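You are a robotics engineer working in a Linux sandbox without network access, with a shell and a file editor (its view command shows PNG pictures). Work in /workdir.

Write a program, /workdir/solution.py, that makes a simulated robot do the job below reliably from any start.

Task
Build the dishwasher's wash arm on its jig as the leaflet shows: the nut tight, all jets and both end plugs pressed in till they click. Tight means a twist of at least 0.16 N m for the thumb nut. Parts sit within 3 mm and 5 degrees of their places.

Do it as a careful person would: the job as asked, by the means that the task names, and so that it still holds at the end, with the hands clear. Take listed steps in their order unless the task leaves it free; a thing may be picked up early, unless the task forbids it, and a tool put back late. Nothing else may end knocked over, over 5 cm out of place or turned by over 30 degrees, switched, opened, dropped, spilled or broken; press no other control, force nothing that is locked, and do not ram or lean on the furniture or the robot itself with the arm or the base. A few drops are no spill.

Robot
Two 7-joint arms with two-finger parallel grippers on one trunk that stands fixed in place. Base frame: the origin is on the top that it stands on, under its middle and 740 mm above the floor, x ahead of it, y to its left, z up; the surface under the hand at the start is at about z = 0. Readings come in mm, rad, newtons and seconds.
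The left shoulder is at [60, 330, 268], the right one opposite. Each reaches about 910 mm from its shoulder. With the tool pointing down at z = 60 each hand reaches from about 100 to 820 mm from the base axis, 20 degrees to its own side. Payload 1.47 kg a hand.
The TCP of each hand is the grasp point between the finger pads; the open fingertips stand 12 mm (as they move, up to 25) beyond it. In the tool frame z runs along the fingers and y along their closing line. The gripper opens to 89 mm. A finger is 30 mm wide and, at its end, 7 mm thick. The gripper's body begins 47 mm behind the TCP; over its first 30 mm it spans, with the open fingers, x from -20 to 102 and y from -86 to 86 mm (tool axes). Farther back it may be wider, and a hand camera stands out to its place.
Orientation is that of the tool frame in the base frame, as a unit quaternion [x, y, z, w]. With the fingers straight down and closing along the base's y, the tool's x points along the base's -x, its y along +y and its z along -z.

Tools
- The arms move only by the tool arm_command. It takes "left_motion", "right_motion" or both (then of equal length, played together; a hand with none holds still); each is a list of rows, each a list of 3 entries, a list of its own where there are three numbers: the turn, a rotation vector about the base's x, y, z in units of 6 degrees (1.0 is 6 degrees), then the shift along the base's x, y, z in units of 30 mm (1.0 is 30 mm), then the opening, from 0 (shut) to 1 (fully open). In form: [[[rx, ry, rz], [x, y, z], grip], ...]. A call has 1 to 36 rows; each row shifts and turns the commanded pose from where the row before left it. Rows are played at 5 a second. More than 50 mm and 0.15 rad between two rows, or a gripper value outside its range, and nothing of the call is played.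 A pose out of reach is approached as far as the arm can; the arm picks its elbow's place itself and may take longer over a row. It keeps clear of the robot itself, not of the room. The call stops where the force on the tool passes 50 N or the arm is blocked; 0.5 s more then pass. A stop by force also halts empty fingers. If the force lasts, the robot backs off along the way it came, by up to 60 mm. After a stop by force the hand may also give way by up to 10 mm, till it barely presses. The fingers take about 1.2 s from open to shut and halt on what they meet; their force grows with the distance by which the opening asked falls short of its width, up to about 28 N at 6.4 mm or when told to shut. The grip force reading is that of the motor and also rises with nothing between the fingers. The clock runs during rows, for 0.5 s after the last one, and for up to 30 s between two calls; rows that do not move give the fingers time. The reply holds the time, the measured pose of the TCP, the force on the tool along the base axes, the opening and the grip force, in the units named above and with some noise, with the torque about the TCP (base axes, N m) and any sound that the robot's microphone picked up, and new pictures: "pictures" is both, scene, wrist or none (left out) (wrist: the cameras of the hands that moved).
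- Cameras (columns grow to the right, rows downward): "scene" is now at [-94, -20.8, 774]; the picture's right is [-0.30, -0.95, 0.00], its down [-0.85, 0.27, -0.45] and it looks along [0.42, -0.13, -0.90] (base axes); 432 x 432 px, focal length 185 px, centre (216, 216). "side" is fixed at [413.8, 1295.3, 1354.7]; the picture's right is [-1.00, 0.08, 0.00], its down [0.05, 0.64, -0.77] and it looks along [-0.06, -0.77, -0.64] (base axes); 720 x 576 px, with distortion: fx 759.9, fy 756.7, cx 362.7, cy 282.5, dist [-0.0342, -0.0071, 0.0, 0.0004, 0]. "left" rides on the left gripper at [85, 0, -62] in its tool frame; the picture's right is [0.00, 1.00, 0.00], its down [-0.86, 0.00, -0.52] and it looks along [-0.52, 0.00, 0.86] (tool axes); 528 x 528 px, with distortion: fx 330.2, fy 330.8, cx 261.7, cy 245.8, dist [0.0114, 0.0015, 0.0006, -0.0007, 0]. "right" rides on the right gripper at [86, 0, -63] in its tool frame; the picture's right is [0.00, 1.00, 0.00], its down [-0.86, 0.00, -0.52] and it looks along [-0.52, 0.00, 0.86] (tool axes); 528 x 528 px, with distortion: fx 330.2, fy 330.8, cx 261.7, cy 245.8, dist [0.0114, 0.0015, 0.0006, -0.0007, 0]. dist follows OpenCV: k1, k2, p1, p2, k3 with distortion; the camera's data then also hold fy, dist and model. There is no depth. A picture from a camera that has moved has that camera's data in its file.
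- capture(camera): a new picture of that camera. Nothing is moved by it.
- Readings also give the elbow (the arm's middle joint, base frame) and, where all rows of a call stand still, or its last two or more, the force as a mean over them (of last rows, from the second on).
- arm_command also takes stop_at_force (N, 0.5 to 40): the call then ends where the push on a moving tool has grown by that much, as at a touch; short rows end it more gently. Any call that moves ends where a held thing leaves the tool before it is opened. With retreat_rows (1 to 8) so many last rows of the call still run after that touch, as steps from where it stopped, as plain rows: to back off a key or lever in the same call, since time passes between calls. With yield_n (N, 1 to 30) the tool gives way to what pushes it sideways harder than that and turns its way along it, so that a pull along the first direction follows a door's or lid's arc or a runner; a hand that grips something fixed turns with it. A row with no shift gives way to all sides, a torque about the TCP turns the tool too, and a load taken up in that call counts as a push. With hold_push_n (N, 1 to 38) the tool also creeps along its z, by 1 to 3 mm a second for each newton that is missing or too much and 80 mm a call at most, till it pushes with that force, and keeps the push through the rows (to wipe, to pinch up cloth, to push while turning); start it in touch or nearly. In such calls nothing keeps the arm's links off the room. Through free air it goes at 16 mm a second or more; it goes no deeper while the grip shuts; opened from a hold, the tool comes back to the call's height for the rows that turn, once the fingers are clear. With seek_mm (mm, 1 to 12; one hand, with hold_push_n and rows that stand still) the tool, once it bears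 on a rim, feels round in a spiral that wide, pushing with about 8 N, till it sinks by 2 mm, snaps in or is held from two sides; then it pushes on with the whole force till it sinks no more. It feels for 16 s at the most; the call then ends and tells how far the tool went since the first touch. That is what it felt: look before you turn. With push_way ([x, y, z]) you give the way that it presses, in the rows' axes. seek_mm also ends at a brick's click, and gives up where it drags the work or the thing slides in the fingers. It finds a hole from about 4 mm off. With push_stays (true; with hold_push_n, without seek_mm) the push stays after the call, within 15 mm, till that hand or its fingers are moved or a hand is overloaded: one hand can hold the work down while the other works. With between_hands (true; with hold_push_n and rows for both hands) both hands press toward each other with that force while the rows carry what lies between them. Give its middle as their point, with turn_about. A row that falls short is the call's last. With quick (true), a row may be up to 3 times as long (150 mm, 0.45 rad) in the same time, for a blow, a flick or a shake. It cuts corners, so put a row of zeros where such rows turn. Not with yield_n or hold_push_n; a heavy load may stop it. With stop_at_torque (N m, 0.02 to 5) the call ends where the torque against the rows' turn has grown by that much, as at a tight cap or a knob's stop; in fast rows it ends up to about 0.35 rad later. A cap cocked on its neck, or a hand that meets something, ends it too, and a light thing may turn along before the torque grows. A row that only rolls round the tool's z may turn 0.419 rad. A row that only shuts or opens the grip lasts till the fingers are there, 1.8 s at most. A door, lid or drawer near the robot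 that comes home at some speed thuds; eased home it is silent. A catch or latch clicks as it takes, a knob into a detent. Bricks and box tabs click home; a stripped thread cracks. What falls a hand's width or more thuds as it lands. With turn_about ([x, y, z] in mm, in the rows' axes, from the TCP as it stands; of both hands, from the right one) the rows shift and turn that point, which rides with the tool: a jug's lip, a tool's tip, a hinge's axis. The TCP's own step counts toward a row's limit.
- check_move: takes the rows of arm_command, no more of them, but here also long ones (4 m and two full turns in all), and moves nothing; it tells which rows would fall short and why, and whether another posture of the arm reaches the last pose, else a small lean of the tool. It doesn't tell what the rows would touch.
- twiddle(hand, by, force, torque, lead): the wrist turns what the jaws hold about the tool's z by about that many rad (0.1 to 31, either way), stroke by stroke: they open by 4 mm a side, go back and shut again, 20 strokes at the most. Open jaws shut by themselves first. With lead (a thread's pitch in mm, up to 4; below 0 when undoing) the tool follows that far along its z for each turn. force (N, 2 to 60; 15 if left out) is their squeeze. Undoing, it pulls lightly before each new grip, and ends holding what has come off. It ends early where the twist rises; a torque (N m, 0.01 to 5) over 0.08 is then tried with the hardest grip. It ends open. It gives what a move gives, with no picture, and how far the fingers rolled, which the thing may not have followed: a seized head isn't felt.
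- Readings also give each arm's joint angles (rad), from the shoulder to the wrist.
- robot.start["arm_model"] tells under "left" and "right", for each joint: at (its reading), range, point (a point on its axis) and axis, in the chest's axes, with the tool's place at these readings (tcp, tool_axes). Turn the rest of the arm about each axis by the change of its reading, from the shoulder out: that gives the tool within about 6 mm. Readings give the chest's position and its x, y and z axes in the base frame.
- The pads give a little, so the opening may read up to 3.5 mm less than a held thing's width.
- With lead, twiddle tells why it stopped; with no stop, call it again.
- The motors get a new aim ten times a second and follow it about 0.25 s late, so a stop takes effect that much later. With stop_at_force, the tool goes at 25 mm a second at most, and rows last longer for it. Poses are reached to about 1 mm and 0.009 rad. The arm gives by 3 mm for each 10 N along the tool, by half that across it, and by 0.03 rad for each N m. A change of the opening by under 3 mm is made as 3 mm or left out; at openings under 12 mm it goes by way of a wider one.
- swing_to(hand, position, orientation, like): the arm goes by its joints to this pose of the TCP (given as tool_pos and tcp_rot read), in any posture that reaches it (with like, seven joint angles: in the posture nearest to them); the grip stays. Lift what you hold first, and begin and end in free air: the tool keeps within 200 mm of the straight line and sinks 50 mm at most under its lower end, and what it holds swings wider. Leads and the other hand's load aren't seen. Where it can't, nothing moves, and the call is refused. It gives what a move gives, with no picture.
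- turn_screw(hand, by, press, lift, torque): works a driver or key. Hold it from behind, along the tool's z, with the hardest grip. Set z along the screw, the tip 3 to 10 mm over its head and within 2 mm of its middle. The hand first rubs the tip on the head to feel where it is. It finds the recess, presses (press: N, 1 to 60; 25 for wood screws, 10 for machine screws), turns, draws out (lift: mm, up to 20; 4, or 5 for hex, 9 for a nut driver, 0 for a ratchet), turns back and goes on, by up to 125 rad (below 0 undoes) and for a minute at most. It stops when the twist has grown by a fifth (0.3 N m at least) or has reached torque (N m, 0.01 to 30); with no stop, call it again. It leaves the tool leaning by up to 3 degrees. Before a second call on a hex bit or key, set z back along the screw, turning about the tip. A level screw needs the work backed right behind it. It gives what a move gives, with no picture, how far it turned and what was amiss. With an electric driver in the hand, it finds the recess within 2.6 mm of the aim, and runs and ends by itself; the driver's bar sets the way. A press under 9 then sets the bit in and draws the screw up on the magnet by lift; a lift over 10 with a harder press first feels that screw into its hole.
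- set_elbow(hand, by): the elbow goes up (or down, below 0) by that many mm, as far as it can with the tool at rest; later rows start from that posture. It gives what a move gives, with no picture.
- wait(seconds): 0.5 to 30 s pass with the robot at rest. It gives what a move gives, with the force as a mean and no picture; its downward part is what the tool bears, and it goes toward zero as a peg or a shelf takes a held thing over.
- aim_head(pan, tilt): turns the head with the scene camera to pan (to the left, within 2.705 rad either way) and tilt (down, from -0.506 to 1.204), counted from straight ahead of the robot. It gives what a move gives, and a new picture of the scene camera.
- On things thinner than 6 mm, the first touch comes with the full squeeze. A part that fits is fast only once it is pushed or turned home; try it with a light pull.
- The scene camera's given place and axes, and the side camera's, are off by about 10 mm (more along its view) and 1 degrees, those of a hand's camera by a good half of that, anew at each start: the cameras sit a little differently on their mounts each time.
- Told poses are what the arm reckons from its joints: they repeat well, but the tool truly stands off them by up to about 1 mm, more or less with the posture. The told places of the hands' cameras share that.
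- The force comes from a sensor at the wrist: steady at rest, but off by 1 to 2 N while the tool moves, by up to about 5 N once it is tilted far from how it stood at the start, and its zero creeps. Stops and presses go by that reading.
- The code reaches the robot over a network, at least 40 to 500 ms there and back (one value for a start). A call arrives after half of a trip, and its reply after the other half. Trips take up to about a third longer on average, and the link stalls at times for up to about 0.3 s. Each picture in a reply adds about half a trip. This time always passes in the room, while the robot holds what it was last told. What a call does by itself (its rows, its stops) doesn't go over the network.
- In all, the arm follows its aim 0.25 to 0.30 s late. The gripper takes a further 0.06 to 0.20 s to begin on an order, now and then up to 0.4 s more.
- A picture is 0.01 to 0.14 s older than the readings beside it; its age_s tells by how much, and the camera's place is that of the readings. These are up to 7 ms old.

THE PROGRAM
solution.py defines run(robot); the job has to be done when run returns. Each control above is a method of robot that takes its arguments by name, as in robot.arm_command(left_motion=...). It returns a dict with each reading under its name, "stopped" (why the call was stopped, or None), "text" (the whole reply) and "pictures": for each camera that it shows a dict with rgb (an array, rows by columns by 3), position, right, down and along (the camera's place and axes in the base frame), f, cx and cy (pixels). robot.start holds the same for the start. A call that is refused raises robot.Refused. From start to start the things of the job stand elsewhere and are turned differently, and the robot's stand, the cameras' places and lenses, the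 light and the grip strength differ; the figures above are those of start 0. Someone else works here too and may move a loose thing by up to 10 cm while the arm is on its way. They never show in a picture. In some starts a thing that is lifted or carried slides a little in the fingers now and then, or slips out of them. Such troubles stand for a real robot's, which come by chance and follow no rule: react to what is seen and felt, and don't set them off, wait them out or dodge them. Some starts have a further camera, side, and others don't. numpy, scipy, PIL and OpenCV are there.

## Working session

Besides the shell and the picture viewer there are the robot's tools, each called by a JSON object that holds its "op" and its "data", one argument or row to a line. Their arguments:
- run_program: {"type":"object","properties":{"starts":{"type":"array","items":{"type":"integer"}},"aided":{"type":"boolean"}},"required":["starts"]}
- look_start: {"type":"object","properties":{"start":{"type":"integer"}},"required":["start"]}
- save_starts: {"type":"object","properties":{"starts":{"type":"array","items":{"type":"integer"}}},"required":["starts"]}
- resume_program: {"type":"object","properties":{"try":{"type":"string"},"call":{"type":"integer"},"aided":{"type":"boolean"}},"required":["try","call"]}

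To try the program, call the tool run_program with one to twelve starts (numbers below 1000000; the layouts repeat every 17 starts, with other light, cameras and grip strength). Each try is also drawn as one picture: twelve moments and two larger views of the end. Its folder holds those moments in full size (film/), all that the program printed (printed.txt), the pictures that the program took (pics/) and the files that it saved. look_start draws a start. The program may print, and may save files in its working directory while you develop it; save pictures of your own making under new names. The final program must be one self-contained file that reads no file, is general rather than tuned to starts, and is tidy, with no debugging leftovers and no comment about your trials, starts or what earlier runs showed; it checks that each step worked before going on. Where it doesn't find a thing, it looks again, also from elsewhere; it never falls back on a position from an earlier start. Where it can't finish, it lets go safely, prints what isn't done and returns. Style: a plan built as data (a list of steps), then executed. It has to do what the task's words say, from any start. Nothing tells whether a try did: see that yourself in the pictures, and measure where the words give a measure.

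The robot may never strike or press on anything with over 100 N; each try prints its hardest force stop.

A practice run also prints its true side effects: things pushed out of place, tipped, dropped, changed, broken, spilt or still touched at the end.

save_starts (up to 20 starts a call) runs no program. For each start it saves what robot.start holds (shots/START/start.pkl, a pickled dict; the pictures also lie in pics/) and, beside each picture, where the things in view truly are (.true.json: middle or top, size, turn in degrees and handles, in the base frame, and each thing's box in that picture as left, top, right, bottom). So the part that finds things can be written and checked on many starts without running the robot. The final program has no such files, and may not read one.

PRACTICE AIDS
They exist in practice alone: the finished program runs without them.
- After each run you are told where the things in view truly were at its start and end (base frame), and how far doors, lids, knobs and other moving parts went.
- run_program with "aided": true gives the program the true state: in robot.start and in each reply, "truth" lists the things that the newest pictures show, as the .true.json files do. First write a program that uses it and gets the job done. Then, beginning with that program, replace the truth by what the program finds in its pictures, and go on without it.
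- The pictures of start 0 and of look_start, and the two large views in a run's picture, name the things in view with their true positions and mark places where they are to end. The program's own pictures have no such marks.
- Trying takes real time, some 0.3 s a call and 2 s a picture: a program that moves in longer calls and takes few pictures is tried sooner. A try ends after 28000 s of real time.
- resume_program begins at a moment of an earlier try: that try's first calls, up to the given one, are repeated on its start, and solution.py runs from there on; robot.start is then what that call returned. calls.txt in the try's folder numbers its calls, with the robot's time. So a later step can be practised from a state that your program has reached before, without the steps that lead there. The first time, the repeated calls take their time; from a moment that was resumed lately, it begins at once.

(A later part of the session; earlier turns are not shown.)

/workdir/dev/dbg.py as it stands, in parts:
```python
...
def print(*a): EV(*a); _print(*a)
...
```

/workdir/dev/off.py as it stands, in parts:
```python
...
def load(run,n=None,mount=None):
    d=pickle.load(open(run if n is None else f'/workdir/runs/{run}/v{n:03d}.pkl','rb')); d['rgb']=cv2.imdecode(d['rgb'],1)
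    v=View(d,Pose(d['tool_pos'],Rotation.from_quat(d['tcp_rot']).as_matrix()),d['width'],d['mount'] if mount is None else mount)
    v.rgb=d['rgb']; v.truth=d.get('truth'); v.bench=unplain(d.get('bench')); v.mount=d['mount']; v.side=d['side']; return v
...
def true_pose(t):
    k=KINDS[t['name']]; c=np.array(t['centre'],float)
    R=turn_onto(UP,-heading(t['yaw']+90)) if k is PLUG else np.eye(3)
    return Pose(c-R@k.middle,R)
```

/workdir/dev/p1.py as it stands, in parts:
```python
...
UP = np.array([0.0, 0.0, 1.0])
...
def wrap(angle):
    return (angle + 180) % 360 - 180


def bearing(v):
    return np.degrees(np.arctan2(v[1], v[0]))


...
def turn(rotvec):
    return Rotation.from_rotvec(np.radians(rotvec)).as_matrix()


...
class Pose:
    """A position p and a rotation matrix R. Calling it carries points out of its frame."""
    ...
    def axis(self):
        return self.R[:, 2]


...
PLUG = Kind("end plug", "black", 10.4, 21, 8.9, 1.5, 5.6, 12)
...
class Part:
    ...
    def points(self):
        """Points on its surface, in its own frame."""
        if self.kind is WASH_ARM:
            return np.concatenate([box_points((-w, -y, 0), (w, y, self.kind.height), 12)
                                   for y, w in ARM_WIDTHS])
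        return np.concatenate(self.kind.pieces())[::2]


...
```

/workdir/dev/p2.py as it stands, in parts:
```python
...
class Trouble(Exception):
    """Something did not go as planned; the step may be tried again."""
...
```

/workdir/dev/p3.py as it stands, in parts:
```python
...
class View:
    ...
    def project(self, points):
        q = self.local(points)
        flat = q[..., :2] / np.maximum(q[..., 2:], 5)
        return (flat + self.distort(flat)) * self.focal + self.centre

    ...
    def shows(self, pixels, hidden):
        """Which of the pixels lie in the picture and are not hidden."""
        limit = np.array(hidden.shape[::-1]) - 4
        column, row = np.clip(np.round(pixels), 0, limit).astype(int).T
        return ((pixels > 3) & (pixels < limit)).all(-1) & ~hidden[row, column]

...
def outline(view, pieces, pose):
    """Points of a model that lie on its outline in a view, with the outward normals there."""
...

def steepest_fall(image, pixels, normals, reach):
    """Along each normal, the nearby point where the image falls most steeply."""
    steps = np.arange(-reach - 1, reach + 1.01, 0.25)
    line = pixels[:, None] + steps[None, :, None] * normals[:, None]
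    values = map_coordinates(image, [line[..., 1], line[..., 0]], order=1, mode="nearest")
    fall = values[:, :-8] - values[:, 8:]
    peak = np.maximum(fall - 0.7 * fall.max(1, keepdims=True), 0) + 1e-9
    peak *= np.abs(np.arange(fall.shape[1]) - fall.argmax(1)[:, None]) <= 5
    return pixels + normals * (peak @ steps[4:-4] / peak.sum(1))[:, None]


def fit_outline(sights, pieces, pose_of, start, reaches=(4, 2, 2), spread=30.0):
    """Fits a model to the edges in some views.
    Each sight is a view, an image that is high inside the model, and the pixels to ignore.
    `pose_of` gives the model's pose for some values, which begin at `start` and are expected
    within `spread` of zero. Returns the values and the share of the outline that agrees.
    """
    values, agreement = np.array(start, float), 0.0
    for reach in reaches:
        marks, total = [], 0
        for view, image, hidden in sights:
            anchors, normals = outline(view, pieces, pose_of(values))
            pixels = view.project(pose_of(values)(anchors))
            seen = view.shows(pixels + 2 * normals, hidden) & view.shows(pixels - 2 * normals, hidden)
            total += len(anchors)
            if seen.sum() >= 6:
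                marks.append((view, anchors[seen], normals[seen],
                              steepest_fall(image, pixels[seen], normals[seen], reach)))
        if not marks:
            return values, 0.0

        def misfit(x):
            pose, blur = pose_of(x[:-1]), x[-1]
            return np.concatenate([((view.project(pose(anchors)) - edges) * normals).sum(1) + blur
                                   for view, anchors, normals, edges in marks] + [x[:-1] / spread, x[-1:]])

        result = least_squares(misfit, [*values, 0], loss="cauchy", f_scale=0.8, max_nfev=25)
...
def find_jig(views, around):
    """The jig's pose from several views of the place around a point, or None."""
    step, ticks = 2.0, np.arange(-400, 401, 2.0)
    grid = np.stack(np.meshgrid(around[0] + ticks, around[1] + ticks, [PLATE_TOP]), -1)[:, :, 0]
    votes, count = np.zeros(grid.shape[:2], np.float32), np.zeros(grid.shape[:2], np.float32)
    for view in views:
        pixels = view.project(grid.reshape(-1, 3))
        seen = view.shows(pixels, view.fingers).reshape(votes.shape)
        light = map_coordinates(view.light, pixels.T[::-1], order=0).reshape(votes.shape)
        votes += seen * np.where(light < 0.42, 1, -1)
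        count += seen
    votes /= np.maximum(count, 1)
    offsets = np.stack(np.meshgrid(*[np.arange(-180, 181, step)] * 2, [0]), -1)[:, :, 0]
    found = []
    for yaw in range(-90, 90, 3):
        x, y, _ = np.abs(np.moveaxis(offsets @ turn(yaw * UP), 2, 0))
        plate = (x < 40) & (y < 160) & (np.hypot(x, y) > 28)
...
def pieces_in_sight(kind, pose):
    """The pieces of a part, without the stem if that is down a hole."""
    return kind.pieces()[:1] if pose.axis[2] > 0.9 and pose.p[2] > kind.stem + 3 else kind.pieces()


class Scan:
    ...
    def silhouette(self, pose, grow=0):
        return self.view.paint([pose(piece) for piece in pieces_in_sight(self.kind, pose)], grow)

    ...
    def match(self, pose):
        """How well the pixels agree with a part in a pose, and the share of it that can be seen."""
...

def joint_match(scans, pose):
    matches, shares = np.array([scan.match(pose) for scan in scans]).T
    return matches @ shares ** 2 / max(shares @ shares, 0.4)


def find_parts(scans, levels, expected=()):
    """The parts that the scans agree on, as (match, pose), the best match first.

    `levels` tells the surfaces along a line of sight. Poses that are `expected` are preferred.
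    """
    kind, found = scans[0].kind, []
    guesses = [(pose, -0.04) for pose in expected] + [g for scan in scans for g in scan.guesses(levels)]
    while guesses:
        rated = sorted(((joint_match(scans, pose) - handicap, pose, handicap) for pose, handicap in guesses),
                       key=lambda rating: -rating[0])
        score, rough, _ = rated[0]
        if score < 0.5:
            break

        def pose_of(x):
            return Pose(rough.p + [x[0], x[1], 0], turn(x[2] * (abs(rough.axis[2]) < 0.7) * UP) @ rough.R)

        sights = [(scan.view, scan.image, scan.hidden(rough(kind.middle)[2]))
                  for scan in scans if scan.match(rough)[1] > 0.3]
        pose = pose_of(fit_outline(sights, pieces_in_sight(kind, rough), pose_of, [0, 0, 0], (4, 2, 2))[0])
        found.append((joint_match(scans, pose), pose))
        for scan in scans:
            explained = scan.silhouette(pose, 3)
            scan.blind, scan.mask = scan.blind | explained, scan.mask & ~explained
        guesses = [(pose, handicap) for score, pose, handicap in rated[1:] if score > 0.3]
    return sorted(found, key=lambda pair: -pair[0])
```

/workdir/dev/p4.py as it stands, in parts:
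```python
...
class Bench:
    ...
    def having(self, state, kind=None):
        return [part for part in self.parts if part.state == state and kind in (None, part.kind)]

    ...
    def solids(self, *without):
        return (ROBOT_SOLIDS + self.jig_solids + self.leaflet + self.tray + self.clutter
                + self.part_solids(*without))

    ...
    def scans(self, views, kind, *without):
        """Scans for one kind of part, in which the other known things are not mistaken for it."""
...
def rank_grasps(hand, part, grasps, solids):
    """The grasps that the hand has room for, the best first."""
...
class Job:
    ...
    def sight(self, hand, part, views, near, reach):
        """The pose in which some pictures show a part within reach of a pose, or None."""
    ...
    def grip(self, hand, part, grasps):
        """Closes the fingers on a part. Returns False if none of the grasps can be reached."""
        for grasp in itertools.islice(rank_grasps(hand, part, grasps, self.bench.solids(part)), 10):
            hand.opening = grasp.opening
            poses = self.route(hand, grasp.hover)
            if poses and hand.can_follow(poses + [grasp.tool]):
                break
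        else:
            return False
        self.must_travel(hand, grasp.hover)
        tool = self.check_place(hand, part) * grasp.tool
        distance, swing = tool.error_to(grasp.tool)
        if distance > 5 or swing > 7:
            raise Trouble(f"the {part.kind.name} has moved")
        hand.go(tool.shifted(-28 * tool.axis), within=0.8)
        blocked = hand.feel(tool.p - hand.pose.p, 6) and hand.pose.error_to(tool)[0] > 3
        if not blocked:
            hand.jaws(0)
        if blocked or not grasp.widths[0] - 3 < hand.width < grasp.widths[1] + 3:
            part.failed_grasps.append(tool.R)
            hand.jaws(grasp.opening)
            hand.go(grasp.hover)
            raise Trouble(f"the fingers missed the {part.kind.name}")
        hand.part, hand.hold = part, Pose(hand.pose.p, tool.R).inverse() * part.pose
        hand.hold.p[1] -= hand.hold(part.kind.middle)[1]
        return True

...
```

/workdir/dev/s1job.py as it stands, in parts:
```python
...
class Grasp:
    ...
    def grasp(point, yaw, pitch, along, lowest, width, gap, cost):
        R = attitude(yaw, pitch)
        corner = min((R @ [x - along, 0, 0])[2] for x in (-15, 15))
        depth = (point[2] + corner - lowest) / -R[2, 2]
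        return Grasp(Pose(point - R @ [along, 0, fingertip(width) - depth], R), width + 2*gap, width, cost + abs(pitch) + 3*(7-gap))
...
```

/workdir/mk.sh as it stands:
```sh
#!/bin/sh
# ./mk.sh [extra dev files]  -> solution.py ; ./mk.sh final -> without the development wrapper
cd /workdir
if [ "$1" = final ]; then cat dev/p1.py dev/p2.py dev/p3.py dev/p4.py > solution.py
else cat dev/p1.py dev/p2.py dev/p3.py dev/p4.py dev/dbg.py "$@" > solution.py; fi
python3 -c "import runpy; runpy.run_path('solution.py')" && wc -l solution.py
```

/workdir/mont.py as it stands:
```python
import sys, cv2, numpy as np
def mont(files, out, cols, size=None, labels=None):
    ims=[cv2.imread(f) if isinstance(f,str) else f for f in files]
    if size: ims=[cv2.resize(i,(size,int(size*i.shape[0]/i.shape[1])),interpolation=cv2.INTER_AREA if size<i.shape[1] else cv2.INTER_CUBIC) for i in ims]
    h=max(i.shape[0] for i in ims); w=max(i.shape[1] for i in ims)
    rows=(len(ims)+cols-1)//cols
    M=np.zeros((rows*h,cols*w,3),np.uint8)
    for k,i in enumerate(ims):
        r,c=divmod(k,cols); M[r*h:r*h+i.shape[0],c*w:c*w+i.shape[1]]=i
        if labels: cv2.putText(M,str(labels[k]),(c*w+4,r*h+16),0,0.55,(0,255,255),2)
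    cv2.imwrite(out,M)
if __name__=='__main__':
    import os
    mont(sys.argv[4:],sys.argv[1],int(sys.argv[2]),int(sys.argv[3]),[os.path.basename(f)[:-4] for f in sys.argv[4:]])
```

View /workdir/v/a.png

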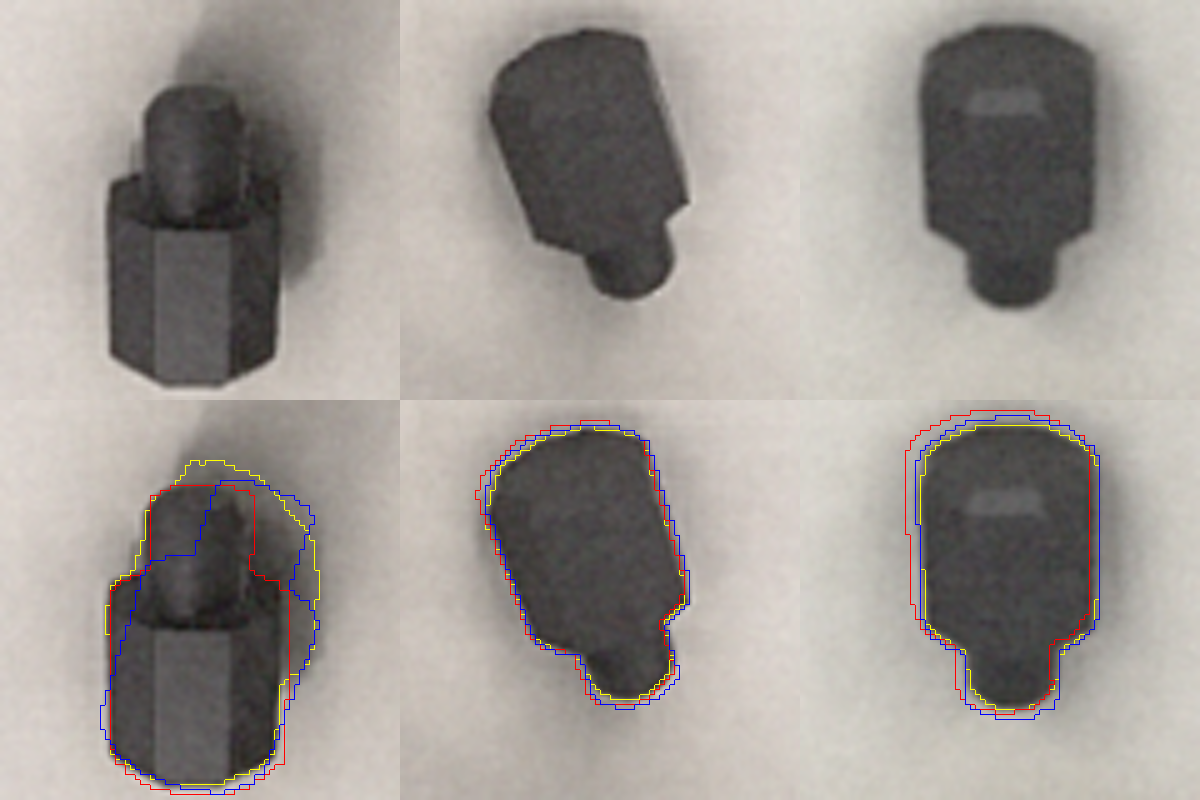

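```bash
cd /workdir && python3 - <<'E'
s=open('dev/p3.py').read()
old=s[s.index("def joint_match(scans, pose):"):]
new='''def joint_match(scans, pose):
    matches, shares = np.array([scan.match(pose) for scan in scans]).T
    return matches @ shares ** 2 / max(shares @ shares, 0.4)


def refine(scans, rough):
    """Fits a resting pose to the edges in the scans. Returns it, and the share of crisp outline."""
    kind = scans[0].kind
    pieces, lying = pieces_in_sight(kind, rough), abs(rough.axis[2]) < 0.7

    def pose_of(x):
        return Pose(rough.p + [x[0], x[1], 0], turn(x[2] * lying * UP) @ rough.R)

    sights = [(scan.view, scan.image, scan.hidden(rough(kind.middle)[2]))
              for scan in scans if scan.match(rough)[1] > 0.3]
    pose = pose_of(fit_outline(sights, pieces, pose_of, [0, 0, 0])[0])
    crisp = []
    for view, image, hidden in sights:
        _, pixels, normals, _ = visible_outline(view, pieces, pose, hidden)
        near, far = (sample(image, pixels - k * normals) - sample(image, pixels + k * normals) for k in (1.5, 4.5))
        crisp += list(near > 0.5 * far + 0.02)
    return pose, np.mean(crisp or [0])


def find_parts(scans, levels, expected=()):
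    """The parts that the scans agree on, as (match, pose), the best match first.

    `levels` tells the surfaces along a line of sight. Poses that are `expected` are preferred.
    """
    kind, found = scans[0].kind, []
    guesses = [(pose, -0.04) for pose in expected] + [g for scan in scans for g in scan.guesses(levels)]
    while guesses:
        rated = sorted(((joint_match(scans, pose) - handicap, pose, handicap) for pose, handicap in guesses),
                       key=lambda rating: -rating[0])
        best, leader, _ = rated[0]
        if best < 0.5:
            break
        rivals = [(*refine(scans, pose), handicap) for rank, (score, pose, handicap) in enumerate(rated)
                  if (rank < 3 or handicap < 0) and score > best - 0.25 and np.linalg.norm(pose.p - leader.p) < 30]
        pose = max(rivals, key=lambda rival: joint_match(scans, rival[0]) + CW * rival[1] - rival[2])[0]
        found.append((joint_match(scans, pose), pose))
        for scan in scans:
            explained = scan.silhouette(pose, 3)
            scan.blind, scan.mask = scan.blind | explained, scan.mask & ~explained
        guesses = [(pose, handicap) for score, pose, handicap in rated[1:] if score > 0.3]
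    return sorted(found, key=lambda pair: -pair[0])
CW=0.5

'''
s=s.replace(old,new)
s=s.replace('''def steepest_fall(image, pixels, normals, reach):''','''def visible_outline(view, pieces, pose, hidden):
    """The points of an outline that can be seen, their pixels and normals, and the count of all points."""
    anchors, normals = outline(view, pieces, pose)
    pixels = view.project(pose(anchors))
    seen = view.shows(pixels + 2 * normals, hidden) & view.shows(pixels - 2 * normals, hidden)
    return anchors[seen], pixels[seen], normals[seen], len(anchors)


def sample(image, pixels):
    return map_coordinates(image, [pixels[..., 1], pixels[..., 0]], order=1, mode="nearest")


def steepest_fall(image, pixels, normals, reach):''')
s=s.replace('''    line = pixels[:, None] + steps[None, :, None] * normals[:, None]
    values = map_coordinates(image, [line[..., 1], line[..., 0]], order=1, mode="nearest")
''','''    values = sample(image, pixels[:, None] + steps[None, :, None] * normals[:, None])
''')
s=s.replace('''            anchors, normals = outline(view, pieces, pose_of(values))
            pixels = view.project(pose_of(values)(anchors))
            seen = view.shows(pixels + 2 * normals, hidden) & view.shows(pixels - 2 * normals, hidden)
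            total += len(anchors)
            if seen.sum() >= 6:
                marks.append((view, anchors[seen], normals[seen],
                              steepest_fall(image, pixels[seen], normals[seen], reach)))
''','''            anchors, pixels, normals, count = visible_outline(view, pieces, pose_of(values), hidden)
            total += count
            if len(anchors) >= 6:
                marks.append((view, anchors, normals, steepest_fall(image, pixels, normals, reach)))
''')
s=s.replace("light = map_coordinates(view.light, pixels.T[::-1], order=0).reshape(votes.shape)","light = sample(view.light, pixels).reshape(votes.shape)")
open('dev/p3.py','w').write(s)
E
cat > dev/t5.py <<'E'
# single-view plug accuracy on saved close views; with and without an expected pose
exec(open('/workdir/dev/off.py').read())
rng=np.random.default_rng(0); rows=[]
if len(sys.argv)>2: CW=float(sys.argv[2])
for f in sorted(glob.glob(f'/workdir/runs/{sys.argv[1]}/v*.pkl')):
    v=load(f); b=v.bench
    if not b or b.jig is None or not v.truth or not b.having('loose',PLUG): continue
    for t in v.truth:
        if t['name']!='end plug' or t['centre'][2]>20 or t['tilt']<80: continue
        p=true_pose(t); q=v.local(p.p)
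        if q[2]>215 or np.abs(q[:2]/q[2]).max()>0.5: continue
        part=min(b.having('loose',PLUG),key=lambda x:np.linalg.norm(x.middle-t['centre']))
        if b.scans([v],PLUG,part)[0].match(p)[1]<0.5: continue
        out=[]
        for exp in ([Pose(p.p+[*rng.normal(0,1.2,2),0.4],turn(rng.normal(0,4)*UP)@p.R)],[]):
            r=[x for x in find_parts(b.scans([v],PLUG,part),b.levels,exp) if np.linalg.norm(x[1].p-p.p)<40]
            if not r: out+=[0,99,99,99]; continue
            m,q=r[0]; d=q(PLUG.middle)-p(PLUG.middle)
            out+=[m,d@p.axis,d@np.cross(UP,p.axis),wrap(bearing(q.axis)-bearing(p.axis))]
        rows.append(out)
        if max(np.abs(out)[[1,2,5,6]])>2.2 or max(np.abs(out)[[3,7]])>5: print(f[14:],np.round(out,2))
rows=np.array(rows); print(len(rows),'median',np.median(np.abs(rows),0),'min match',rows[:,0].min())
E
python3 dev/t5.py '015*' 0; python3 dev/t5.py '015*' 0.5
```

```text
015_start15/v042.pkl [ 0.88  0.15 -1.57 -1.95  0.87  0.21 -2.6  -5.67]
015_start15/v050.pkl [ 0.89  0.18 -1.73 -4.99  0.88  0.22 -3.07  0.38]
015_start15/v058.pkl [ 0.88  0.05 -3.11  0.35  0.88  0.31 -2.44 -7.06]
015_start15/v066.pkl [ 0.87  0.26 -2.22 -6.75  0.87  0.25 -2.14 -6.29]
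015_start15/v074.pkl [ 0.87  0.42 -2.23 -5.52  0.87  0.11 -2.89 -1.19]
015_start15/v373.pkl [  0.83   1.1   -0.22 162.56   0.83   1.14  -0.26 162.57]
015_start15/v387.pkl [  0.83   1.03  -0.11 162.86   0.83   1.03  -0.11 162.86]
015_start15/v403.pkl [  0.83   1.29   0.13 162.49   0.83   1.29   0.13 162.49]
015_start15/v419.pkl [  0.83   0.96   0.12 161.19   0.83   0.96   0.12 161.19]
22 median [0.9  0.42 0.55 0.68 0.89 0.42 0.57 0.99] min match 0.8138992537313433
015_start15/v042.pkl [ 0.88  0.15 -1.57 -1.95  0.87  0.21 -2.6  -5.67]
015_start15/v050.pkl [ 0.89  0.18 -1.73 -4.99  0.88  0.22 -3.07  0.38]
015_start15/v058.pkl [ 0.88  0.05 -3.11  0.35  0.88  0.31 -2.44 -7.06]
015_start15/v066.pkl [ 0.87  0.26 -2.22 -6.75  0.87  0.25 -2.14 -6.29]
015_start15/v074.pkl [ 0.87  0.42 -2.23 -5.52  0.87  0.11 -2.89 -1.19]
015_start15/v373.pkl [  0.77  -0.54  -0.77   0.74   0.83   1.1   -0.22 162.56]
015_start15/v403.pkl [  0.76  -0.41  -0.64   0.96   0.83   1.29   0.13 162.49]
015_start15/v419.pkl [  0.77  -0.64  -0.81   1.07   0.82   1.11  -0.09 161.44]
22 median [0.9  0.42 0.65 0.65 0.89 0.43 0.6  0.67] min match 0.7647317502198768
```

```bash
cd /workdir && python3 - <<'E'
s=open('dev/p4.py').read()
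s=s.replace('''        if distance > 5 or swing > 7:
            raise Trouble(f"the {part.kind.name} has moved")
''','''        grasp.tool, shift = tool, max(distance / 5, swing / 7)
        if shift > 3 or (shift > 1 and not any(rank_grasps(hand, part, [grasp], self.bench.solids(part)))):
            raise Trouble(f"the {part.kind.name} has moved")
''')
open('dev/p4.py','w').write(s)
E
./mk.sh
```

```text
1714 solution.py
```

{"op": "run_program", "data": {
  "starts": [27,28,29,30,31,32,33,34,35,36],
  "aided": true
}}

```text
start 27: the program ran to its end; ended at 509 s after 201 calls; force stops 0; side effects: none; picture: runs/016_start27/film.png
truly, at the start (base frame, mm): wash arm middle [213.0, -230.0, 12.0], turned -93.0 degrees; bearing ring middle [170.0, 29.0, 5.0], turned -56.0 degrees; bearing ring middle [277.0, 16.0, 5.0], turned -149.0 degrees; blue jet middle [249.0, -468.0, 19.0], turned -90.0 degrees; blue jet middle [293.0, -512.0, 19.0], turned -90.0 degrees; blue jet middle [337.0, -468.0, 19.0], turned -90.0 degrees; blue jet middle [337.0, -512.0, 19.0], turned -90.0 degrees; blue jet middle [381.0, -468.0, 19.0], turned -90.0 degrees; blue jet middle [249.0, -512.0, 19.0], turned -90.0 degrees; orange jet middle [293.0, -468.0, 19.0], turned -90.0 degrees; orange jet middle [381.0, -512.0, 19.0], turned -90.0 degrees; end plug middle [426.0, 75.0, 10.0], turned -100.0 degrees; end plug middle [493.0, 64.0, 10.0], turned -92.0 degrees; thumb nut middle [233.0, 81.0, 9.0], turned 56.0 degrees; wash arm leaflet middle [539.0, -221.0, 133.0], turned -90.0 degrees
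truly, at the end (base frame, mm): wash arm middle [330.0, -201.0, 51.0], turned -90.0 degrees; bearing ring middle [330.0, -200.0, 68.0], turned -55.0 degrees; blue jet middle [249.0, -468.0, 19.0], turned -90.0 degrees; blue jet middle [293.0, -512.0, 19.0], turned -90.0 degrees; blue jet middle [211.0, -220.0, 13.0], turned 178.0 degrees; blue jet middle [337.0, -512.0, 19.0], turned -90.0 degrees; blue jet middle [381.0, -468.0, 19.0], turned -90.0 degrees; blue jet middle [249.0, -512.0, 19.0], turned -90.0 degrees; orange jet middle [293.0, -468.0, 19.0], turned -90.0 degrees; orange jet middle [381.0, -512.0, 19.0], turned -90.0 degrees; end plug middle [426.0, 75.0, 10.0], turned -100.0 degrees; end plug middle [493.0, 64.0, 10.0], turned -92.0 degrees; thumb nut middle [330.0, -200.0, 82.0], turned 64.0 degrees; pan support middle [345.0, 300.0, 31.0], turned -70.0 degrees; spill ring middle [345.0, 459.0, 9.0], turned -90.0 degrees; wash arm leaflet middle [539.0, -221.0, 133.0], turned -90.0 degrees
blue jet at 112 mm: the blue jet did not go into its hole
blue jet at 112 mm: the right hand was stopped: stopped in row 10 (right hand): the arm was blocked (forearm on something outside); the commanded pose is now the measured one
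blue jet at 112 mm: the right hand was stopped: stopped in row 5 (right hand): the arm was blocked (forearm on something outside); the commanded pose is now the measured one
blue jet at 112 mm: the right hand was stopped: stopped in row 2 (right hand): the arm was blocked (forearm on something outside); the commanded pose is now the measured one
blue jet at 112 mm: the right hand was stopped: stopped in row 3 (right hand): the arm was blocked (forearm on something outside); the commanded pose is now the measured one
blue jet at 112 mm: the right hand was stopped: stopped in row 2 (right hand): the arm was blocked (forearm on something outside); the commanded pose is now the measured one
blue jet at 112 mm: the right hand was stopped: stopped in row 3 (right hand): the arm was blocked (forearm on something outside); the commanded pose is now the measured one
blue jet at 112 mm: the right hand was stopped: stopped in row 3 (right hand): the arm was blocked (forearm on something outside); the commanded pose is now the measured one
Not done: blue jet at 112 mm, blue jet at 77 mm, blue jet at 42 mm, blue jet at -42 mm, blue jet at -77 mm, blue jet at -112 mm, orange jet at 152 mm, orange jet at -152 mm, end plug at 190 mm, end plug at -190 mm

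start 28: the program ran to its end; ended at 687 s after 368 calls; force stops 0; side effects: none; picture: runs/016_start28/film.png
truly, at the start (base frame, mm): wash arm middle [213.0, -233.0, 12.0], turned 101.0 degrees; bearing ring middle [294.0, 113.0, 5.0], turned -178.0 degrees; bearing ring middle [426.0, -50.0, 5.0], turned -24.0 degrees; blue jet middle [299.0, -518.0, 19.0], turned -90.0 degrees; blue jet middle [343.0, -562.0, 19.0], turned -90.0 degrees; blue jet middle [387.0, -518.0, 19.0], turned -90.0 degrees; blue jet middle [387.0, -562.0, 19.0], turned -90.0 degrees; blue jet middle [431.0, -518.0, 19.0], turned -90.0 degrees; blue jet middle [299.0, -562.0, 19.0], turned -90.0 degrees; orange jet middle [343.0, -518.0, 19.0], turned -90.0 degrees; orange jet middle [431.0, -562.0, 19.0], turned -90.0 degrees; end plug middle [315.0, -55.0, 10.0], turned -126.0 degrees; end plug middle [456.0, 116.0, 10.0], turned -89.0 degrees; thumb nut middle [465.0, -123.0, 9.0], turned 168.0 degrees; wash arm leaflet middle [607.0, -223.0, 133.0], turned -90.0 degrees; pan support middle [395.0, 250.0, 31.0], turned -70.0 degrees
truly, at the end (base frame, mm): wash arm middle [380.0, -250.0, 51.0], turned 90.0 degrees; bearing ring middle [380.0, -250.0, 68.0], turned -178.0 degrees; bearing ring middle [380.0, -250.0, 35.0], turned 45.0 degrees; blue jet middle [380.0, -208.0, 66.0], turned 1.0 degrees; blue jet middle [380.0, -327.0, 66.0], turned -109.0 degrees; blue jet middle [379.0, -138.0, 66.0], turned -179.0 degrees; blue jet middle [380.0, -292.0, 66.0], turned -29.0 degrees; blue jet middle [379.0, -173.0, 66.0], turned -89.0 degrees; blue jet middle [380.0, -362.0, 66.0], turned -105.0 degrees; orange jet middle [379.0, -98.0, 66.0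], turned -90.0 degrees; orange jet middle [380.0, -402.0, 66.0], turned -90.0 degrees; end plug middle [379.0, -55.0, 51.0], turned -179.0 degrees; end plug middle [380.0, -444.0, 51.0], turned 0.0 degrees; thumb nut middle [380.0, -250.0, 82.0], turned -131.0 degrees; spill ring middle [395.0, 409.0, 9.0], turned -90.0 degrees; pan support middle [395.0, 250.0, 31.0], turned -70.0 degrees
lower ring: the bearing ring slipped out
The wash arm is built.

start 29: the program ran to its end; ended at 641 s after 351 calls; force stops 0; side effects: arm jet5 is still touched; picture: runs/016_start29/film.png
truly, at the start (base frame, mm): wash arm middle [246.0, -266.0, 12.0], turned 101.0 degrees; bearing ring middle [73.0, -106.0, 5.0], turned 88.0 degrees; bearing ring middle [436.0, 1.0, 5.0], turned 66.0 degrees; blue jet middle [299.0, -518.0, 19.0], turned -90.0 degrees; blue jet middle [343.0, -562.0, 19.0], turned -90.0 degrees; blue jet middle [387.0, -518.0, 19.0], turned -90.0 degrees; blue jet middle [387.0, -562.0, 19.0], turned -90.0 degrees; blue jet middle [431.0, -518.0, 19.0], turned -90.0 degrees; blue jet middle [299.0, -562.0, 19.0], turned -90.0 degrees; orange jet middle [343.0, -518.0, 19.0], turned -90.0 degrees; orange jet middle [431.0, -562.0, 19.0], turned -90.0 degrees; end plug middle [363.0, -42.0, 10.0], turned -123.0 degrees; end plug middle [460.0, 86.0, 10.0], turned -86.0 degrees; thumb nut middle [451.0, -122.0, 9.0], turned -125.0 degrees; wash arm leaflet middle [604.0, -248.0, 133.0], turned -86.0 degrees; pan support middle [395.0, 250.0, 31.0], turned -70.0 degrees
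truly, at the end (base frame, mm): wash arm middle [380.0, -251.0, 51.0], turned 90.0 degrees; bearing ring middle [380.0, -250.0, 68.0], turned 89.0 degrees; bearing ring middle [381.0, -250.0, 35.0], turned 53.0 degrees; blue jet middle [380.0, -209.0, 66.0], turned 0.0 degrees; blue jet middle [381.0, -328.0, 66.0], turned -90.0 degrees; blue jet middle [380.0, -139.0, 66.0], turned -179.0 degrees; blue jet middle [338.0, 52.0, 78.0], turned -38.0 degrees; orange jet middle [343.0, -518.0, 19.0], turned -90.0 degrees; end plug middle [363.0, -42.0, 10.0], turned -123.0 degrees; end plug middle [460.0, 86.0, 10.0], turned -86.0 degrees; thumb nut middle [380.0, -250.0, 82.0], turned -46.0 degrees; pan support middle [395.0, 250.0, 31.0], turned -70.0 degrees; small burner head middle [228.0, 340.0, 13.0], turned 75.0 degrees; spill ring middle [395.0, 409.0, 9.0], turned -90.0 degrees; large burner cap middle [228.0, 430.0, 8.0], turned -90.0 degrees; wash arm leaflet middle [604.0, -248.0, 133.0], turned -86.0 degrees
wash arm: the wash arm slipped out
wash arm: the wash arm slipped out
blue jet at -112 mm: the blue jet slipped out
blue jet at -112 mm: the blue jet has moved
blue jet at -112 mm: the blue jet has moved
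 "solution.py", line 1593, in perform
    step.action(self, hand, *step.details)
    ~~~~~~~~~~~^^^^^^^^^^^^^^^^^^^^^^^^^^^
  File "solution.py", line 1574, in press_in
    self.take(hand, kind)
    ~~~~~~~~~^^^^^^^^^^^^
  File "solution.py", line 1355, in take
    self.turn_over(hand)
    ~~~~~~~~~~~~~~^^^^^^
  File "solution.py", line 1342, in turn_over
    spots = [hand.part.middle] * (floor_under(hand.part) < PLATE_TOP) + self.bench.free_spots(hand.part)
            ~~~~~~~~~~~~~~~~~~~^~~~~~~~~~~~~~~~~~~~~~~~~~~~~~~~~~~~~~
TypeError: can't multiply sequence by non-int of type 'numpy.bool'

start 30: the program ran to its end; ended at 662 s after 327 calls; force stops 0; side effects: none; picture: runs/016_start30/film.png
truly, at the start (base frame, mm): wash arm middle [230.0, -235.0, 12.0], turned -95.0 degrees; bearing ring middle [115.0, -83.0, 5.0], turned -78.0 degrees; bearing ring middle [484.0, 146.0, 5.0], turned 172.0 degrees; blue jet middle [249.0, -468.0, 19.0], turned -90.0 degrees; blue jet middle [293.0, -512.0, 19.0], turned -90.0 degrees; blue jet middle [337.0, -468.0, 19.0], turned -90.0 degrees; blue jet middle [337.0, -512.0, 19.0], turned -90.0 degrees; blue jet middle [381.0, -468.0, 19.0], turned -90.0 degrees; blue jet middle [249.0, -512.0, 19.0], turned -90.0 degrees; orange jet middle [293.0, -468.0, 19.0], turned -90.0 degrees; orange jet middle [381.0, -512.0, 19.0], turned -90.0 degrees; end plug middle [499.0, -30.0, 10.0], turned -104.0 degrees; end plug middle [444.0, 32.0, 10.0], turned -98.0 degrees; thumb nut middle [292.0, 54.0, 9.0], turned 67.0 degrees; wash arm leaflet middle [567.0, -296.0, 133.0], turned -92.0 degrees
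truly, at the end (base frame, mm): wash arm middle [330.0, -200.0, 51.0], turned -90.0 degrees; bearing ring middle [330.0, -200.0, 35.0], turned -77.0 degrees; bearing ring middle [330.0, -200.0, 68.0], turned 171.0 degrees; blue jet middle [330.0, -158.0, 66.0], turned 0.0 degrees; blue jet middle [330.0, -277.0, 66.0], turned -90.0 degrees; blue jet middle [330.0, -88.0, 66.0], turned 166.0 degrees; blue jet middle [330.0, -242.0, 66.0], turned -31.0 degrees; blue jet middle [330.0, -123.0, 66.0], turned -90.0 degrees; blue jet middle [330.0, -312.0, 66.0], turned -90.0 degrees; orange jet middle [330.0, -48.0, 66.0], turned -90.0 degrees; orange jet middle [330.0, -352.0, 66.0], turned -91.0 degrees; end plug middle [330.0, -5.0, 51.0], turned -180.0 degrees; end plug middle [330.0, -394.0, 51.0], turned 0.0 degrees; thumb nut middle [330.0, -200.0, 82.0], turned 70.0 degrees; wash arm leaflet middle [567.0, -296.0, 133.0], turned -92.0 degrees; pan support middle [345.0, 300.0, 31.0], turned -70.0 degrees
The wash arm is built.

start 31: the program ran to its end; ended at 756 s after 340 calls; force stops 0; side effects: none; picture: runs/016_start31/film.png
truly, at the start (base frame, mm): wash arm middle [229.0, -254.0, 12.0], turned -91.0 degrees; bearing ring middle [366.0, -13.0, 5.0], turned -20.0 degrees; bearing ring middle [338.0, -65.0, 5.0], turned 87.0 degrees; blue jet middle [299.0, -518.0, 19.0], turned -90.0 degrees; blue jet middle [343.0, -562.0, 19.0], turned -90.0 degrees; blue jet middle [387.0, -518.0, 19.0], turned -90.0 degrees; blue jet middle [387.0, -562.0, 19.0], turned -90.0 degrees; blue jet middle [431.0, -518.0, 19.0], turned -90.0 degrees; blue jet middle [299.0, -562.0, 19.0], turned -90.0 degrees; orange jet middle [343.0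, -518.0, 19.0], turned -90.0 degrees; orange jet middle [431.0, -562.0, 19.0], turned -90.0 degrees; end plug middle [447.0, 14.0, 10.0], turned -120.0 degrees; end plug middle [451.0, 114.0, 10.0], turned -32.0 degrees; thumb nut middle [459.0, -69.0, 9.0], turned 44.0 degrees; wash arm leaflet middle [625.0, -209.0, 133.0], turned -91.0 degrees; pan support middle [395.0, 250.0, 31.0], turned -70.0 degrees
truly, at the end (base frame, mm): wash arm middle [380.0, -250.0, 51.0], turned -90.0 degrees; bearing ring middle [380.0, -250.0, 68.0], turned -18.0 degrees; blue jet middle [380.0, -327.0, 66.0], turned -75.0 degrees; blue jet middle [380.0, -292.0, 66.0], turned -29.0 degrees; blue jet middle [381.0, -362.0, 66.0], turned -67.0 degrees; orange jet middle [381.0, -402.0, 66.0], turned -90.0 degrees; end plug middle [379.0, -55.0, 51.0], turned -179.0 degrees; end plug middle [381.0, -444.0, 51.0], turned 1.0 degrees; thumb nut middle [380.0, -250.0, 82.0], turned 97.0 degrees; spill ring middle [395.0, 409.0, 9.0], turned -90.0 degrees; pan support middle [395.0, 250.0, 31.0], turned -70.0 degrees; large burner cap middle [228.0, 430.0, 8.0], turned -90.0 degrees; small burner head middle [228.0, 340.0, 13.0], turned 75.0 degrees; wash arm leaflet middle [625.0, -209.0, 133.0], turned -91.0 degrees
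The wash arm is built.

start 32: the program ran to its end; ended at 702 s after 360 calls; force stops 0; side effects: none; picture: runs/016_start32/film.png
truly, at the start (base frame, mm): wash arm middle [293.0, -286.0, 12.0], turned -91.0 degrees; bearing ring middle [278.0, 25.0, 5.0], turned 158.0 degrees; bearing ring middle [183.0, -164.0, 5.0], turned 33.0 degrees; blue jet middle [299.0, -518.0, 19.0], turned -90.0 degrees; blue jet middle [343.0, -562.0, 19.0], turned -90.0 degrees; blue jet middle [387.0, -518.0, 19.0], turned -90.0 degrees; blue jet middle [387.0, -562.0, 19.0], turned -90.0 degrees; blue jet middle [431.0, -518.0, 19.0], turned -90.0 degrees; blue jet middle [299.0, -562.0, 19.0], turned -90.0 degrees; orange jet middle [343.0, -518.0, 19.0], turned -90.0 degrees; orange jet middle [431.0, -562.0, 19.0], turned -90.0 degrees; end plug middle [381.0, -75.0, 10.0], turned -94.0 degrees; end plug middle [481.0, 66.0, 10.0], turned -64.0 degrees; thumb nut middle [284.0, 118.0, 9.0], turned -151.0 degrees; wash arm leaflet middle [604.0, -187.0, 133.0], turned -91.0 degrees; pan support middle [395.0, 250.0, 31.0], turned -70.0 degrees
truly, at the end (base frame, mm): wash arm middle [380.0, -249.0, 51.0], turned -90.0 degrees; bearing ring middle [380.0, -250.0, 68.0], turned 158.0 degrees; blue jet middle [381.0, -326.0, 66.0], turned -89.0 degrees; blue jet middle [381.0, -291.0, 66.0], turned -29.0 degrees; blue jet middle [381.0, -361.0, 66.0], turned -90.0 degrees; orange jet middle [381.0, -401.0, 66.0], turned -89.0 degrees; end plug middle [379.0, -55.0, 51.0], turned -179.0 degrees; end plug middle [381.0, -444.0, 51.0], turned 0.0 degrees; thumb nut middle [380.0, -250.0, 82.0], turned -143.0 degrees; spill ring middle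 [395.0, 409.0, 9.0], turned -90.0 degrees; pan support middle [395.0, 250.0, 31.0], turned -70.0 degrees; large burner cap middle [228.0, 430.0, 8.0], turned -90.0 degrees; small burner head middle [228.0, 340.0, 13.0], turned 75.0 degrees; wash arm leaflet middle [604.0, -187.0, 133.0], turned -91.0 degrees
The wash arm is built.

start 33: the program ran to its end; ended at 661 s after 339 calls; force stops 0; side effects: none; picture: runs/016_start33/film.png
truly, at the start (base frame, mm): wash arm middle [197.0, -238.0, 12.0], turned -86.0 degrees; bearing ring middle [186.0, 4.0, 5.0], turned 135.0 degrees; bearing ring middle [470.0, 119.0, 5.0], turned -171.0 degrees; blue jet middle [249.0, -468.0, 19.0], turned -90.0 degrees; blue jet middle [293.0, -512.0, 19.0], turned -90.0 degrees; blue jet middle [337.0, -468.0, 19.0], turned -90.0 degrees; blue jet middle [337.0, -512.0, 19.0], turned -90.0 degrees; blue jet middle [381.0, -468.0, 19.0], turned -90.0 degrees; blue jet middle [249.0, -512.0, 19.0], turned -90.0 degrees; orange jet middle [293.0, -468.0, 19.0], turned -90.0 degrees; orange jet middle [381.0, -512.0, 19.0], turned -90.0 degrees; end plug middle [423.0, 63.0, 10.0], turned -116.0 degrees; end plug middle [399.0, 126.0, 10.0], turned -40.0 degrees; thumb nut middle [238.0, 109.0, 9.0], turned 130.0 degrees; wash arm leaflet middle [533.0, -208.0, 133.0], turned -84.0 degrees; pan support middle [345.0, 300.0, 31.0], turned -70.0 degrees
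truly, at the end (base frame, mm): wash arm middle [330.0, -199.0, 51.0], turned -90.0 degrees; bearing ring middle [330.0, -200.0, 35.0], turned 132.0 degrees; bearing ring middle [330.0, -200.0, 68.0], turned -143.0 degrees; blue jet middle [330.0, -157.0, 66.0], turned -1.0 degrees; blue jet middle [329.0, -276.0, 66.0], turned -91.0 degrees; blue jet middle [331.0, -87.0, 66.0], turned 179.0 degrees; blue jet middle [330.0, -241.0, 66.0], turned -31.0 degrees; blue jet middle [331.0, -122.0, 66.0], turned -91.0 degrees; blue jet middle [329.0, -311.0, 66.0], turned -91.0 degrees; orange jet middle [331.0, -47.0, 66.0], turned -91.0 degrees; orange jet middle [329.0, -351.0, 66.0], turned -91.0 degrees; end plug middle [331.0, -5.0, 51.0], turned 180.0 degrees; end plug middle [329.0, -394.0, 51.0], turned 0.0 degrees; thumb nut middle [330.0, -200.0, 82.0], turned 132.0 degrees; pan support middle [345.0, 300.0, 31.0], turned -70.0 degrees; spill ring middle [345.0, 459.0, 9.0], turned -90.0 degrees
The wash arm is built.

start 34: the program ran to its end; ended at 1431 s after 719 calls; force stops 0; side effects: none; picture: runs/016_start34/film.png
truly, at the start (base frame, mm): wash arm middle [241.0, -221.0, 12.0], turned -88.0 degrees; bearing ring middle [242.0, 63.0, 5.0], turned 36.0 degrees; bearing ring middle [147.0, 42.0, 5.0], turned -150.0 degrees; blue jet middle [249.0, -468.0, 19.0], turned -90.0 degrees; blue jet middle [293.0, -512.0, 19.0], turned -90.0 degrees; blue jet middle [337.0, -468.0, 19.0], turned -90.0 degrees; blue jet middle [337.0, -512.0, 19.0], turned -90.0 degrees; blue jet middle [381.0, -468.0, 19.0], turned -90.0 degrees; blue jet middle [249.0, -512.0, 19.0], turned -90.0 degrees; orange jet middle [293.0, -468.0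, 19.0], turned -90.0 degrees; orange jet middle [381.0, -512.0, 19.0], turned -90.0 degrees; end plug middle [447.0, 33.0, 10.0], turned -94.0 degrees; end plug middle [495.0, 150.0, 10.0], turned -85.0 degrees; thumb nut middle [434.0, -157.0, 9.0], turned -172.0 degrees; wash arm leaflet middle [582.0, -138.0, 133.0], turned -90.0 degrees
truly, at the end (base frame, mm): wash arm middle [330.0, -201.0, 51.0], turned -90.0 degrees; bearing ring middle [330.0, -200.0, 35.0], turned 34.0 degrees; bearing ring middle [330.0, -200.0, 68.0], turned 177.0 degrees; blue jet middle [330.0, -159.0, 66.0], turned 1.0 degrees; blue jet middle [331.0, -278.0, 66.0], turned -89.0 degrees; blue jet middle [329.0, -89.0, 66.0], turned -179.0 degrees; blue jet middle [330.0, -243.0, 66.0], turned -30.0 degrees; blue jet middle [329.0, -124.0, 66.0], turned -89.0 degrees; blue jet middle [331.0, -313.0, 66.0], turned -67.0 degrees; orange jet middle [331.0, -353.0, 66.0], turned -89.0 degrees; end plug middle [329.0, -6.0, 51.0], turned 175.0 degrees; end plug middle [398.0, 151.0, 10.0], turned 145.0 degrees; thumb nut middle [330.0, -200.0, 82.0], turned -127.0 degrees; pan support middle [345.0, 300.0, 31.0], turned -70.0 degrees; spill ring middle [345.0, 459.0, 9.0], turned -90.0 degrees; small burner head middle [178.0, 390.0, 13.0], turned 75.0 degrees
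upper ring: the fingers missed the bearing ring
upper ring: the bearing ring is not where it was
end plug at 190 mm: the end plug did not click in
end plug at 190 mm: the end plug did not go into its hole
end plug at 190 mm: the end plug has moved
end plug at 190 mm: the end plug did not go into its hole
end plug at 190 mm: the end plug has moved
end plug at 190 mm: the end plug did not go into its hole
end plug at 190 mm: the end plug did not go into its hole
end plug at 190 mm: the fingers missed the end plug
Not done: end plug at 190 mm, end plug at -190 mm

start 35: the program ran to its end; ended at 631 s after 321 calls; force stops 0; side effects: arm jet0 is still touched; pressed on towel rail with the arm or base; picture: runs/016_start35/film.png
truly, at the start (base frame, mm): wash arm middle [214.0, -205.0, 12.0], turned -74.0 degrees; bearing ring middle [288.0, 26.0, 5.0], turned -147.0 degrees; bearing ring middle [105.0, 27.0, 5.0], turned -138.0 degrees; blue jet middle [299.0, -468.0, 19.0], turned -90.0 degrees; blue jet middle [343.0, -512.0, 19.0], turned -90.0 degrees; blue jet middle [387.0, -468.0, 19.0], turned -90.0 degrees; blue jet middle [387.0, -512.0, 19.0], turned -90.0 degrees; blue jet middle [431.0, -468.0, 19.0], turned -90.0 degrees; blue jet middle [299.0, -512.0, 19.0], turned -90.0 degrees; orange jet middle [343.0, -468.0, 19.0], turned -90.0 degrees; orange jet middle [431.0, -512.0, 19.0], turned -90.0 degrees; end plug middle [439.0, 21.0, 10.0], turned -114.0 degrees; end plug middle [470.0, 100.0, 10.0], turned -95.0 degrees; thumb nut middle [463.0, -62.0, 9.0], turned 79.0 degrees; wash arm leaflet middle [614.0, -91.0, 133.0], turned -87.0 degrees; pan support middle [395.0, 300.0, 31.0], turned -70.0 degrees
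truly, at the end (base frame, mm): wash arm middle [380.0, -200.0, 51.0], turned -90.0 degrees; bearing ring middle [380.0, -200.0, 35.0], turned -148.0 degrees; bearing ring middle [380.0, -200.0, 68.0], turned -77.0 degrees; blue jet middle [278.0, 62.0, 83.0], turned 123.0 degrees; blue jet middle [343.0, -512.0, 19.0], turned -90.0 degrees; blue jet middle [380.0, -88.0, 66.0], turned -179.0 degrees; blue jet middle [387.0, -512.0, 19.0], turned -90.0 degrees; blue jet middle [380.0, -123.0, 66.0], turned -89.0 degrees; blue jet middle [299.0, -512.0, 19.0], turned -90.0 degrees; orange jet middle [343.0, -468.0, 19.0], turned -90.0 degrees; orange jet middle [431.0, -512.0, 19.0], turned -90.0 degrees; end plug middle [378.0, 61.0, 10.0], turned -129.0 degrees; end plug middle [470.0, 100.0, 10.0], turned -95.0 degrees; thumb nut middle [380.0, -200.0, 82.0], turned 140.0 degrees; pan support middle [395.0, 300.0, 31.0], turned -70.0 degrees; spill ring middle [395.0, 459.0, 9.0], turned -90.0 degrees
upper ring: the fingers missed the bearing ring
upper ring: the bearing ring is not where it was
blue jet at 112 mm: the blue jet did not go into its hole
blue jet at 112 mm: the right hand was stopped: stopped in row 3 (right hand): the arm was blocked (forearm on something outside); the commanded pose is now the measured one
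blue jet at 42 mm: the blue jet slipped out
 "solution.py", line 1593, in perform
    step.action(self, hand, *step.details)
    ~~~~~~~~~~~^^^^^^^^^^^^^^^^^^^^^^^^^^^
  File "solution.py", line 1574, in press_in
    self.take(hand, kind)
    ~~~~~~~~~^^^^^^^^^^^^
  File "solution.py", line 1355, in take
    self.turn_over(hand)
    ~~~~~~~~~~~~~~^^^^^^
  File "solution.py", line 1342, in turn_over
    spots = [hand.part.middle] * (floor_under(hand.part) < PLATE_TOP) + self.bench.free_spots(hand.part)
            ~~~~~~~~~~~~~~~~~~~^~~~~~~~~~~~~~~~~~~~~~~~~~~~~~~~~~~~~~
TypeError: can't multiply sequence by non-int of type 'numpy.bool'

start 36: the program ran to its end; ended at 519 s after 260 calls; force stops 0; side effects: arm jet3 is still touched; picture: runs/016_start36/film.png
truly, at the start (base frame, mm): wash arm middle [206.0, -242.0, 12.0], turned 85.0 degrees; bearing ring middle [394.0, 52.0, 5.0], turned 98.0 degrees; bearing ring middle [214.0, 38.0, 5.0], turned -173.0 degrees; blue jet middle [299.0, -518.0, 19.0], turned -90.0 degrees; blue jet middle [343.0, -562.0, 19.0], turned -90.0 degrees; blue jet middle [387.0, -518.0, 19.0], turned -90.0 degrees; blue jet middle [387.0, -562.0, 19.0], turned -90.0 degrees; blue jet middle [431.0, -518.0, 19.0], turned -90.0 degrees; blue jet middle [299.0, -562.0, 19.0], turned -90.0 degrees; orange jet middle [343.0, -518.0, 19.0], turned -90.0 degrees; orange jet middle [431.0, -562.0, 19.0], turned -90.0 degrees; end plug middle [535.0, -31.0, 10.0], turned -146.0 degrees; end plug middle [445.0, 15.0, 10.0], turned -99.0 degrees; thumb nut middle [292.0, -71.0, 9.0], turned -148.0 degrees; pan support middle [395.0, 250.0, 31.0], turned -70.0 degrees; wash arm leaflet middle [586.0, -311.0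, 133.0], turned -92.0 degrees
truly, at the end (base frame, mm): wash arm middle [380.0, -249.0, 51.0], turned 90.0 degrees; bearing ring middle [381.0, -250.0, 35.0], turned 97.0 degrees; bearing ring middle [380.0, -250.0, 68.0], turned -173.0 degrees; blue jet middle [380.0, -207.0, 66.0], turned 0.0 degrees; blue jet middle [381.0, -137.0, 66.0], turned 180.0 degrees; blue jet middle [339.0, 30.0, 78.0], turned 143.0 degrees; orange jet middle [343.0, -518.0, 19.0], turned -90.0 degrees; orange jet middle [431.0, -562.0, 19.0], turned -90.0 degrees; end plug middle [535.0, -31.0, 10.0], turned -146.0 degrees; end plug middle [445.0, 15.0, 10.0], turned -99.0 degrees; thumb nut middle [380.0, -250.0, 82.0], turned 175.0 degrees; pan support middle [395.0, 250.0, 31.0], turned -70.0 degrees; spill ring middle [395.0, 409.0, 9.0], turned -90.0 degrees; small burner head middle [228.0, 340.0, 13.0], turned 75.0 degrees; large burner cap middle [228.0, 430.0, 8.0], turned -90.0 degrees; wash arm leaflet middle [586.0, -311.0, 133.0], turned -92.0 degrees
blue jet at -42 mm: the blue jet slipped out
 "solution.py", line 1593, in perform
    step.action(self, hand, *step.details)
    ~~~~~~~~~~~^^^^^^^^^^^^^^^^^^^^^^^^^^^
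  File "solution.py", line 1574, in press_in
    self.take(hand, kind)
    ~~~~~~~~~^^^^^^^^^^^^
  File "solution.py", line 1355, in take
    self.turn_over(hand)
    ~~~~~~~~~~~~~~^^^^^^
  File "solution.py", line 1342, in turn_over
    spots = [hand.part.middle] * (floor_under(hand.part) < PLATE_TOP) + self.bench.free_spots(hand.part)
            ~~~~~~~~~~~~~~~~~~~^~~~~~~~~~~~~~~~~~~~~~~~~~~~~~~~~~~~~~
TypeError: can't multiply sequence by non-int of type 'numpy.bool'
```

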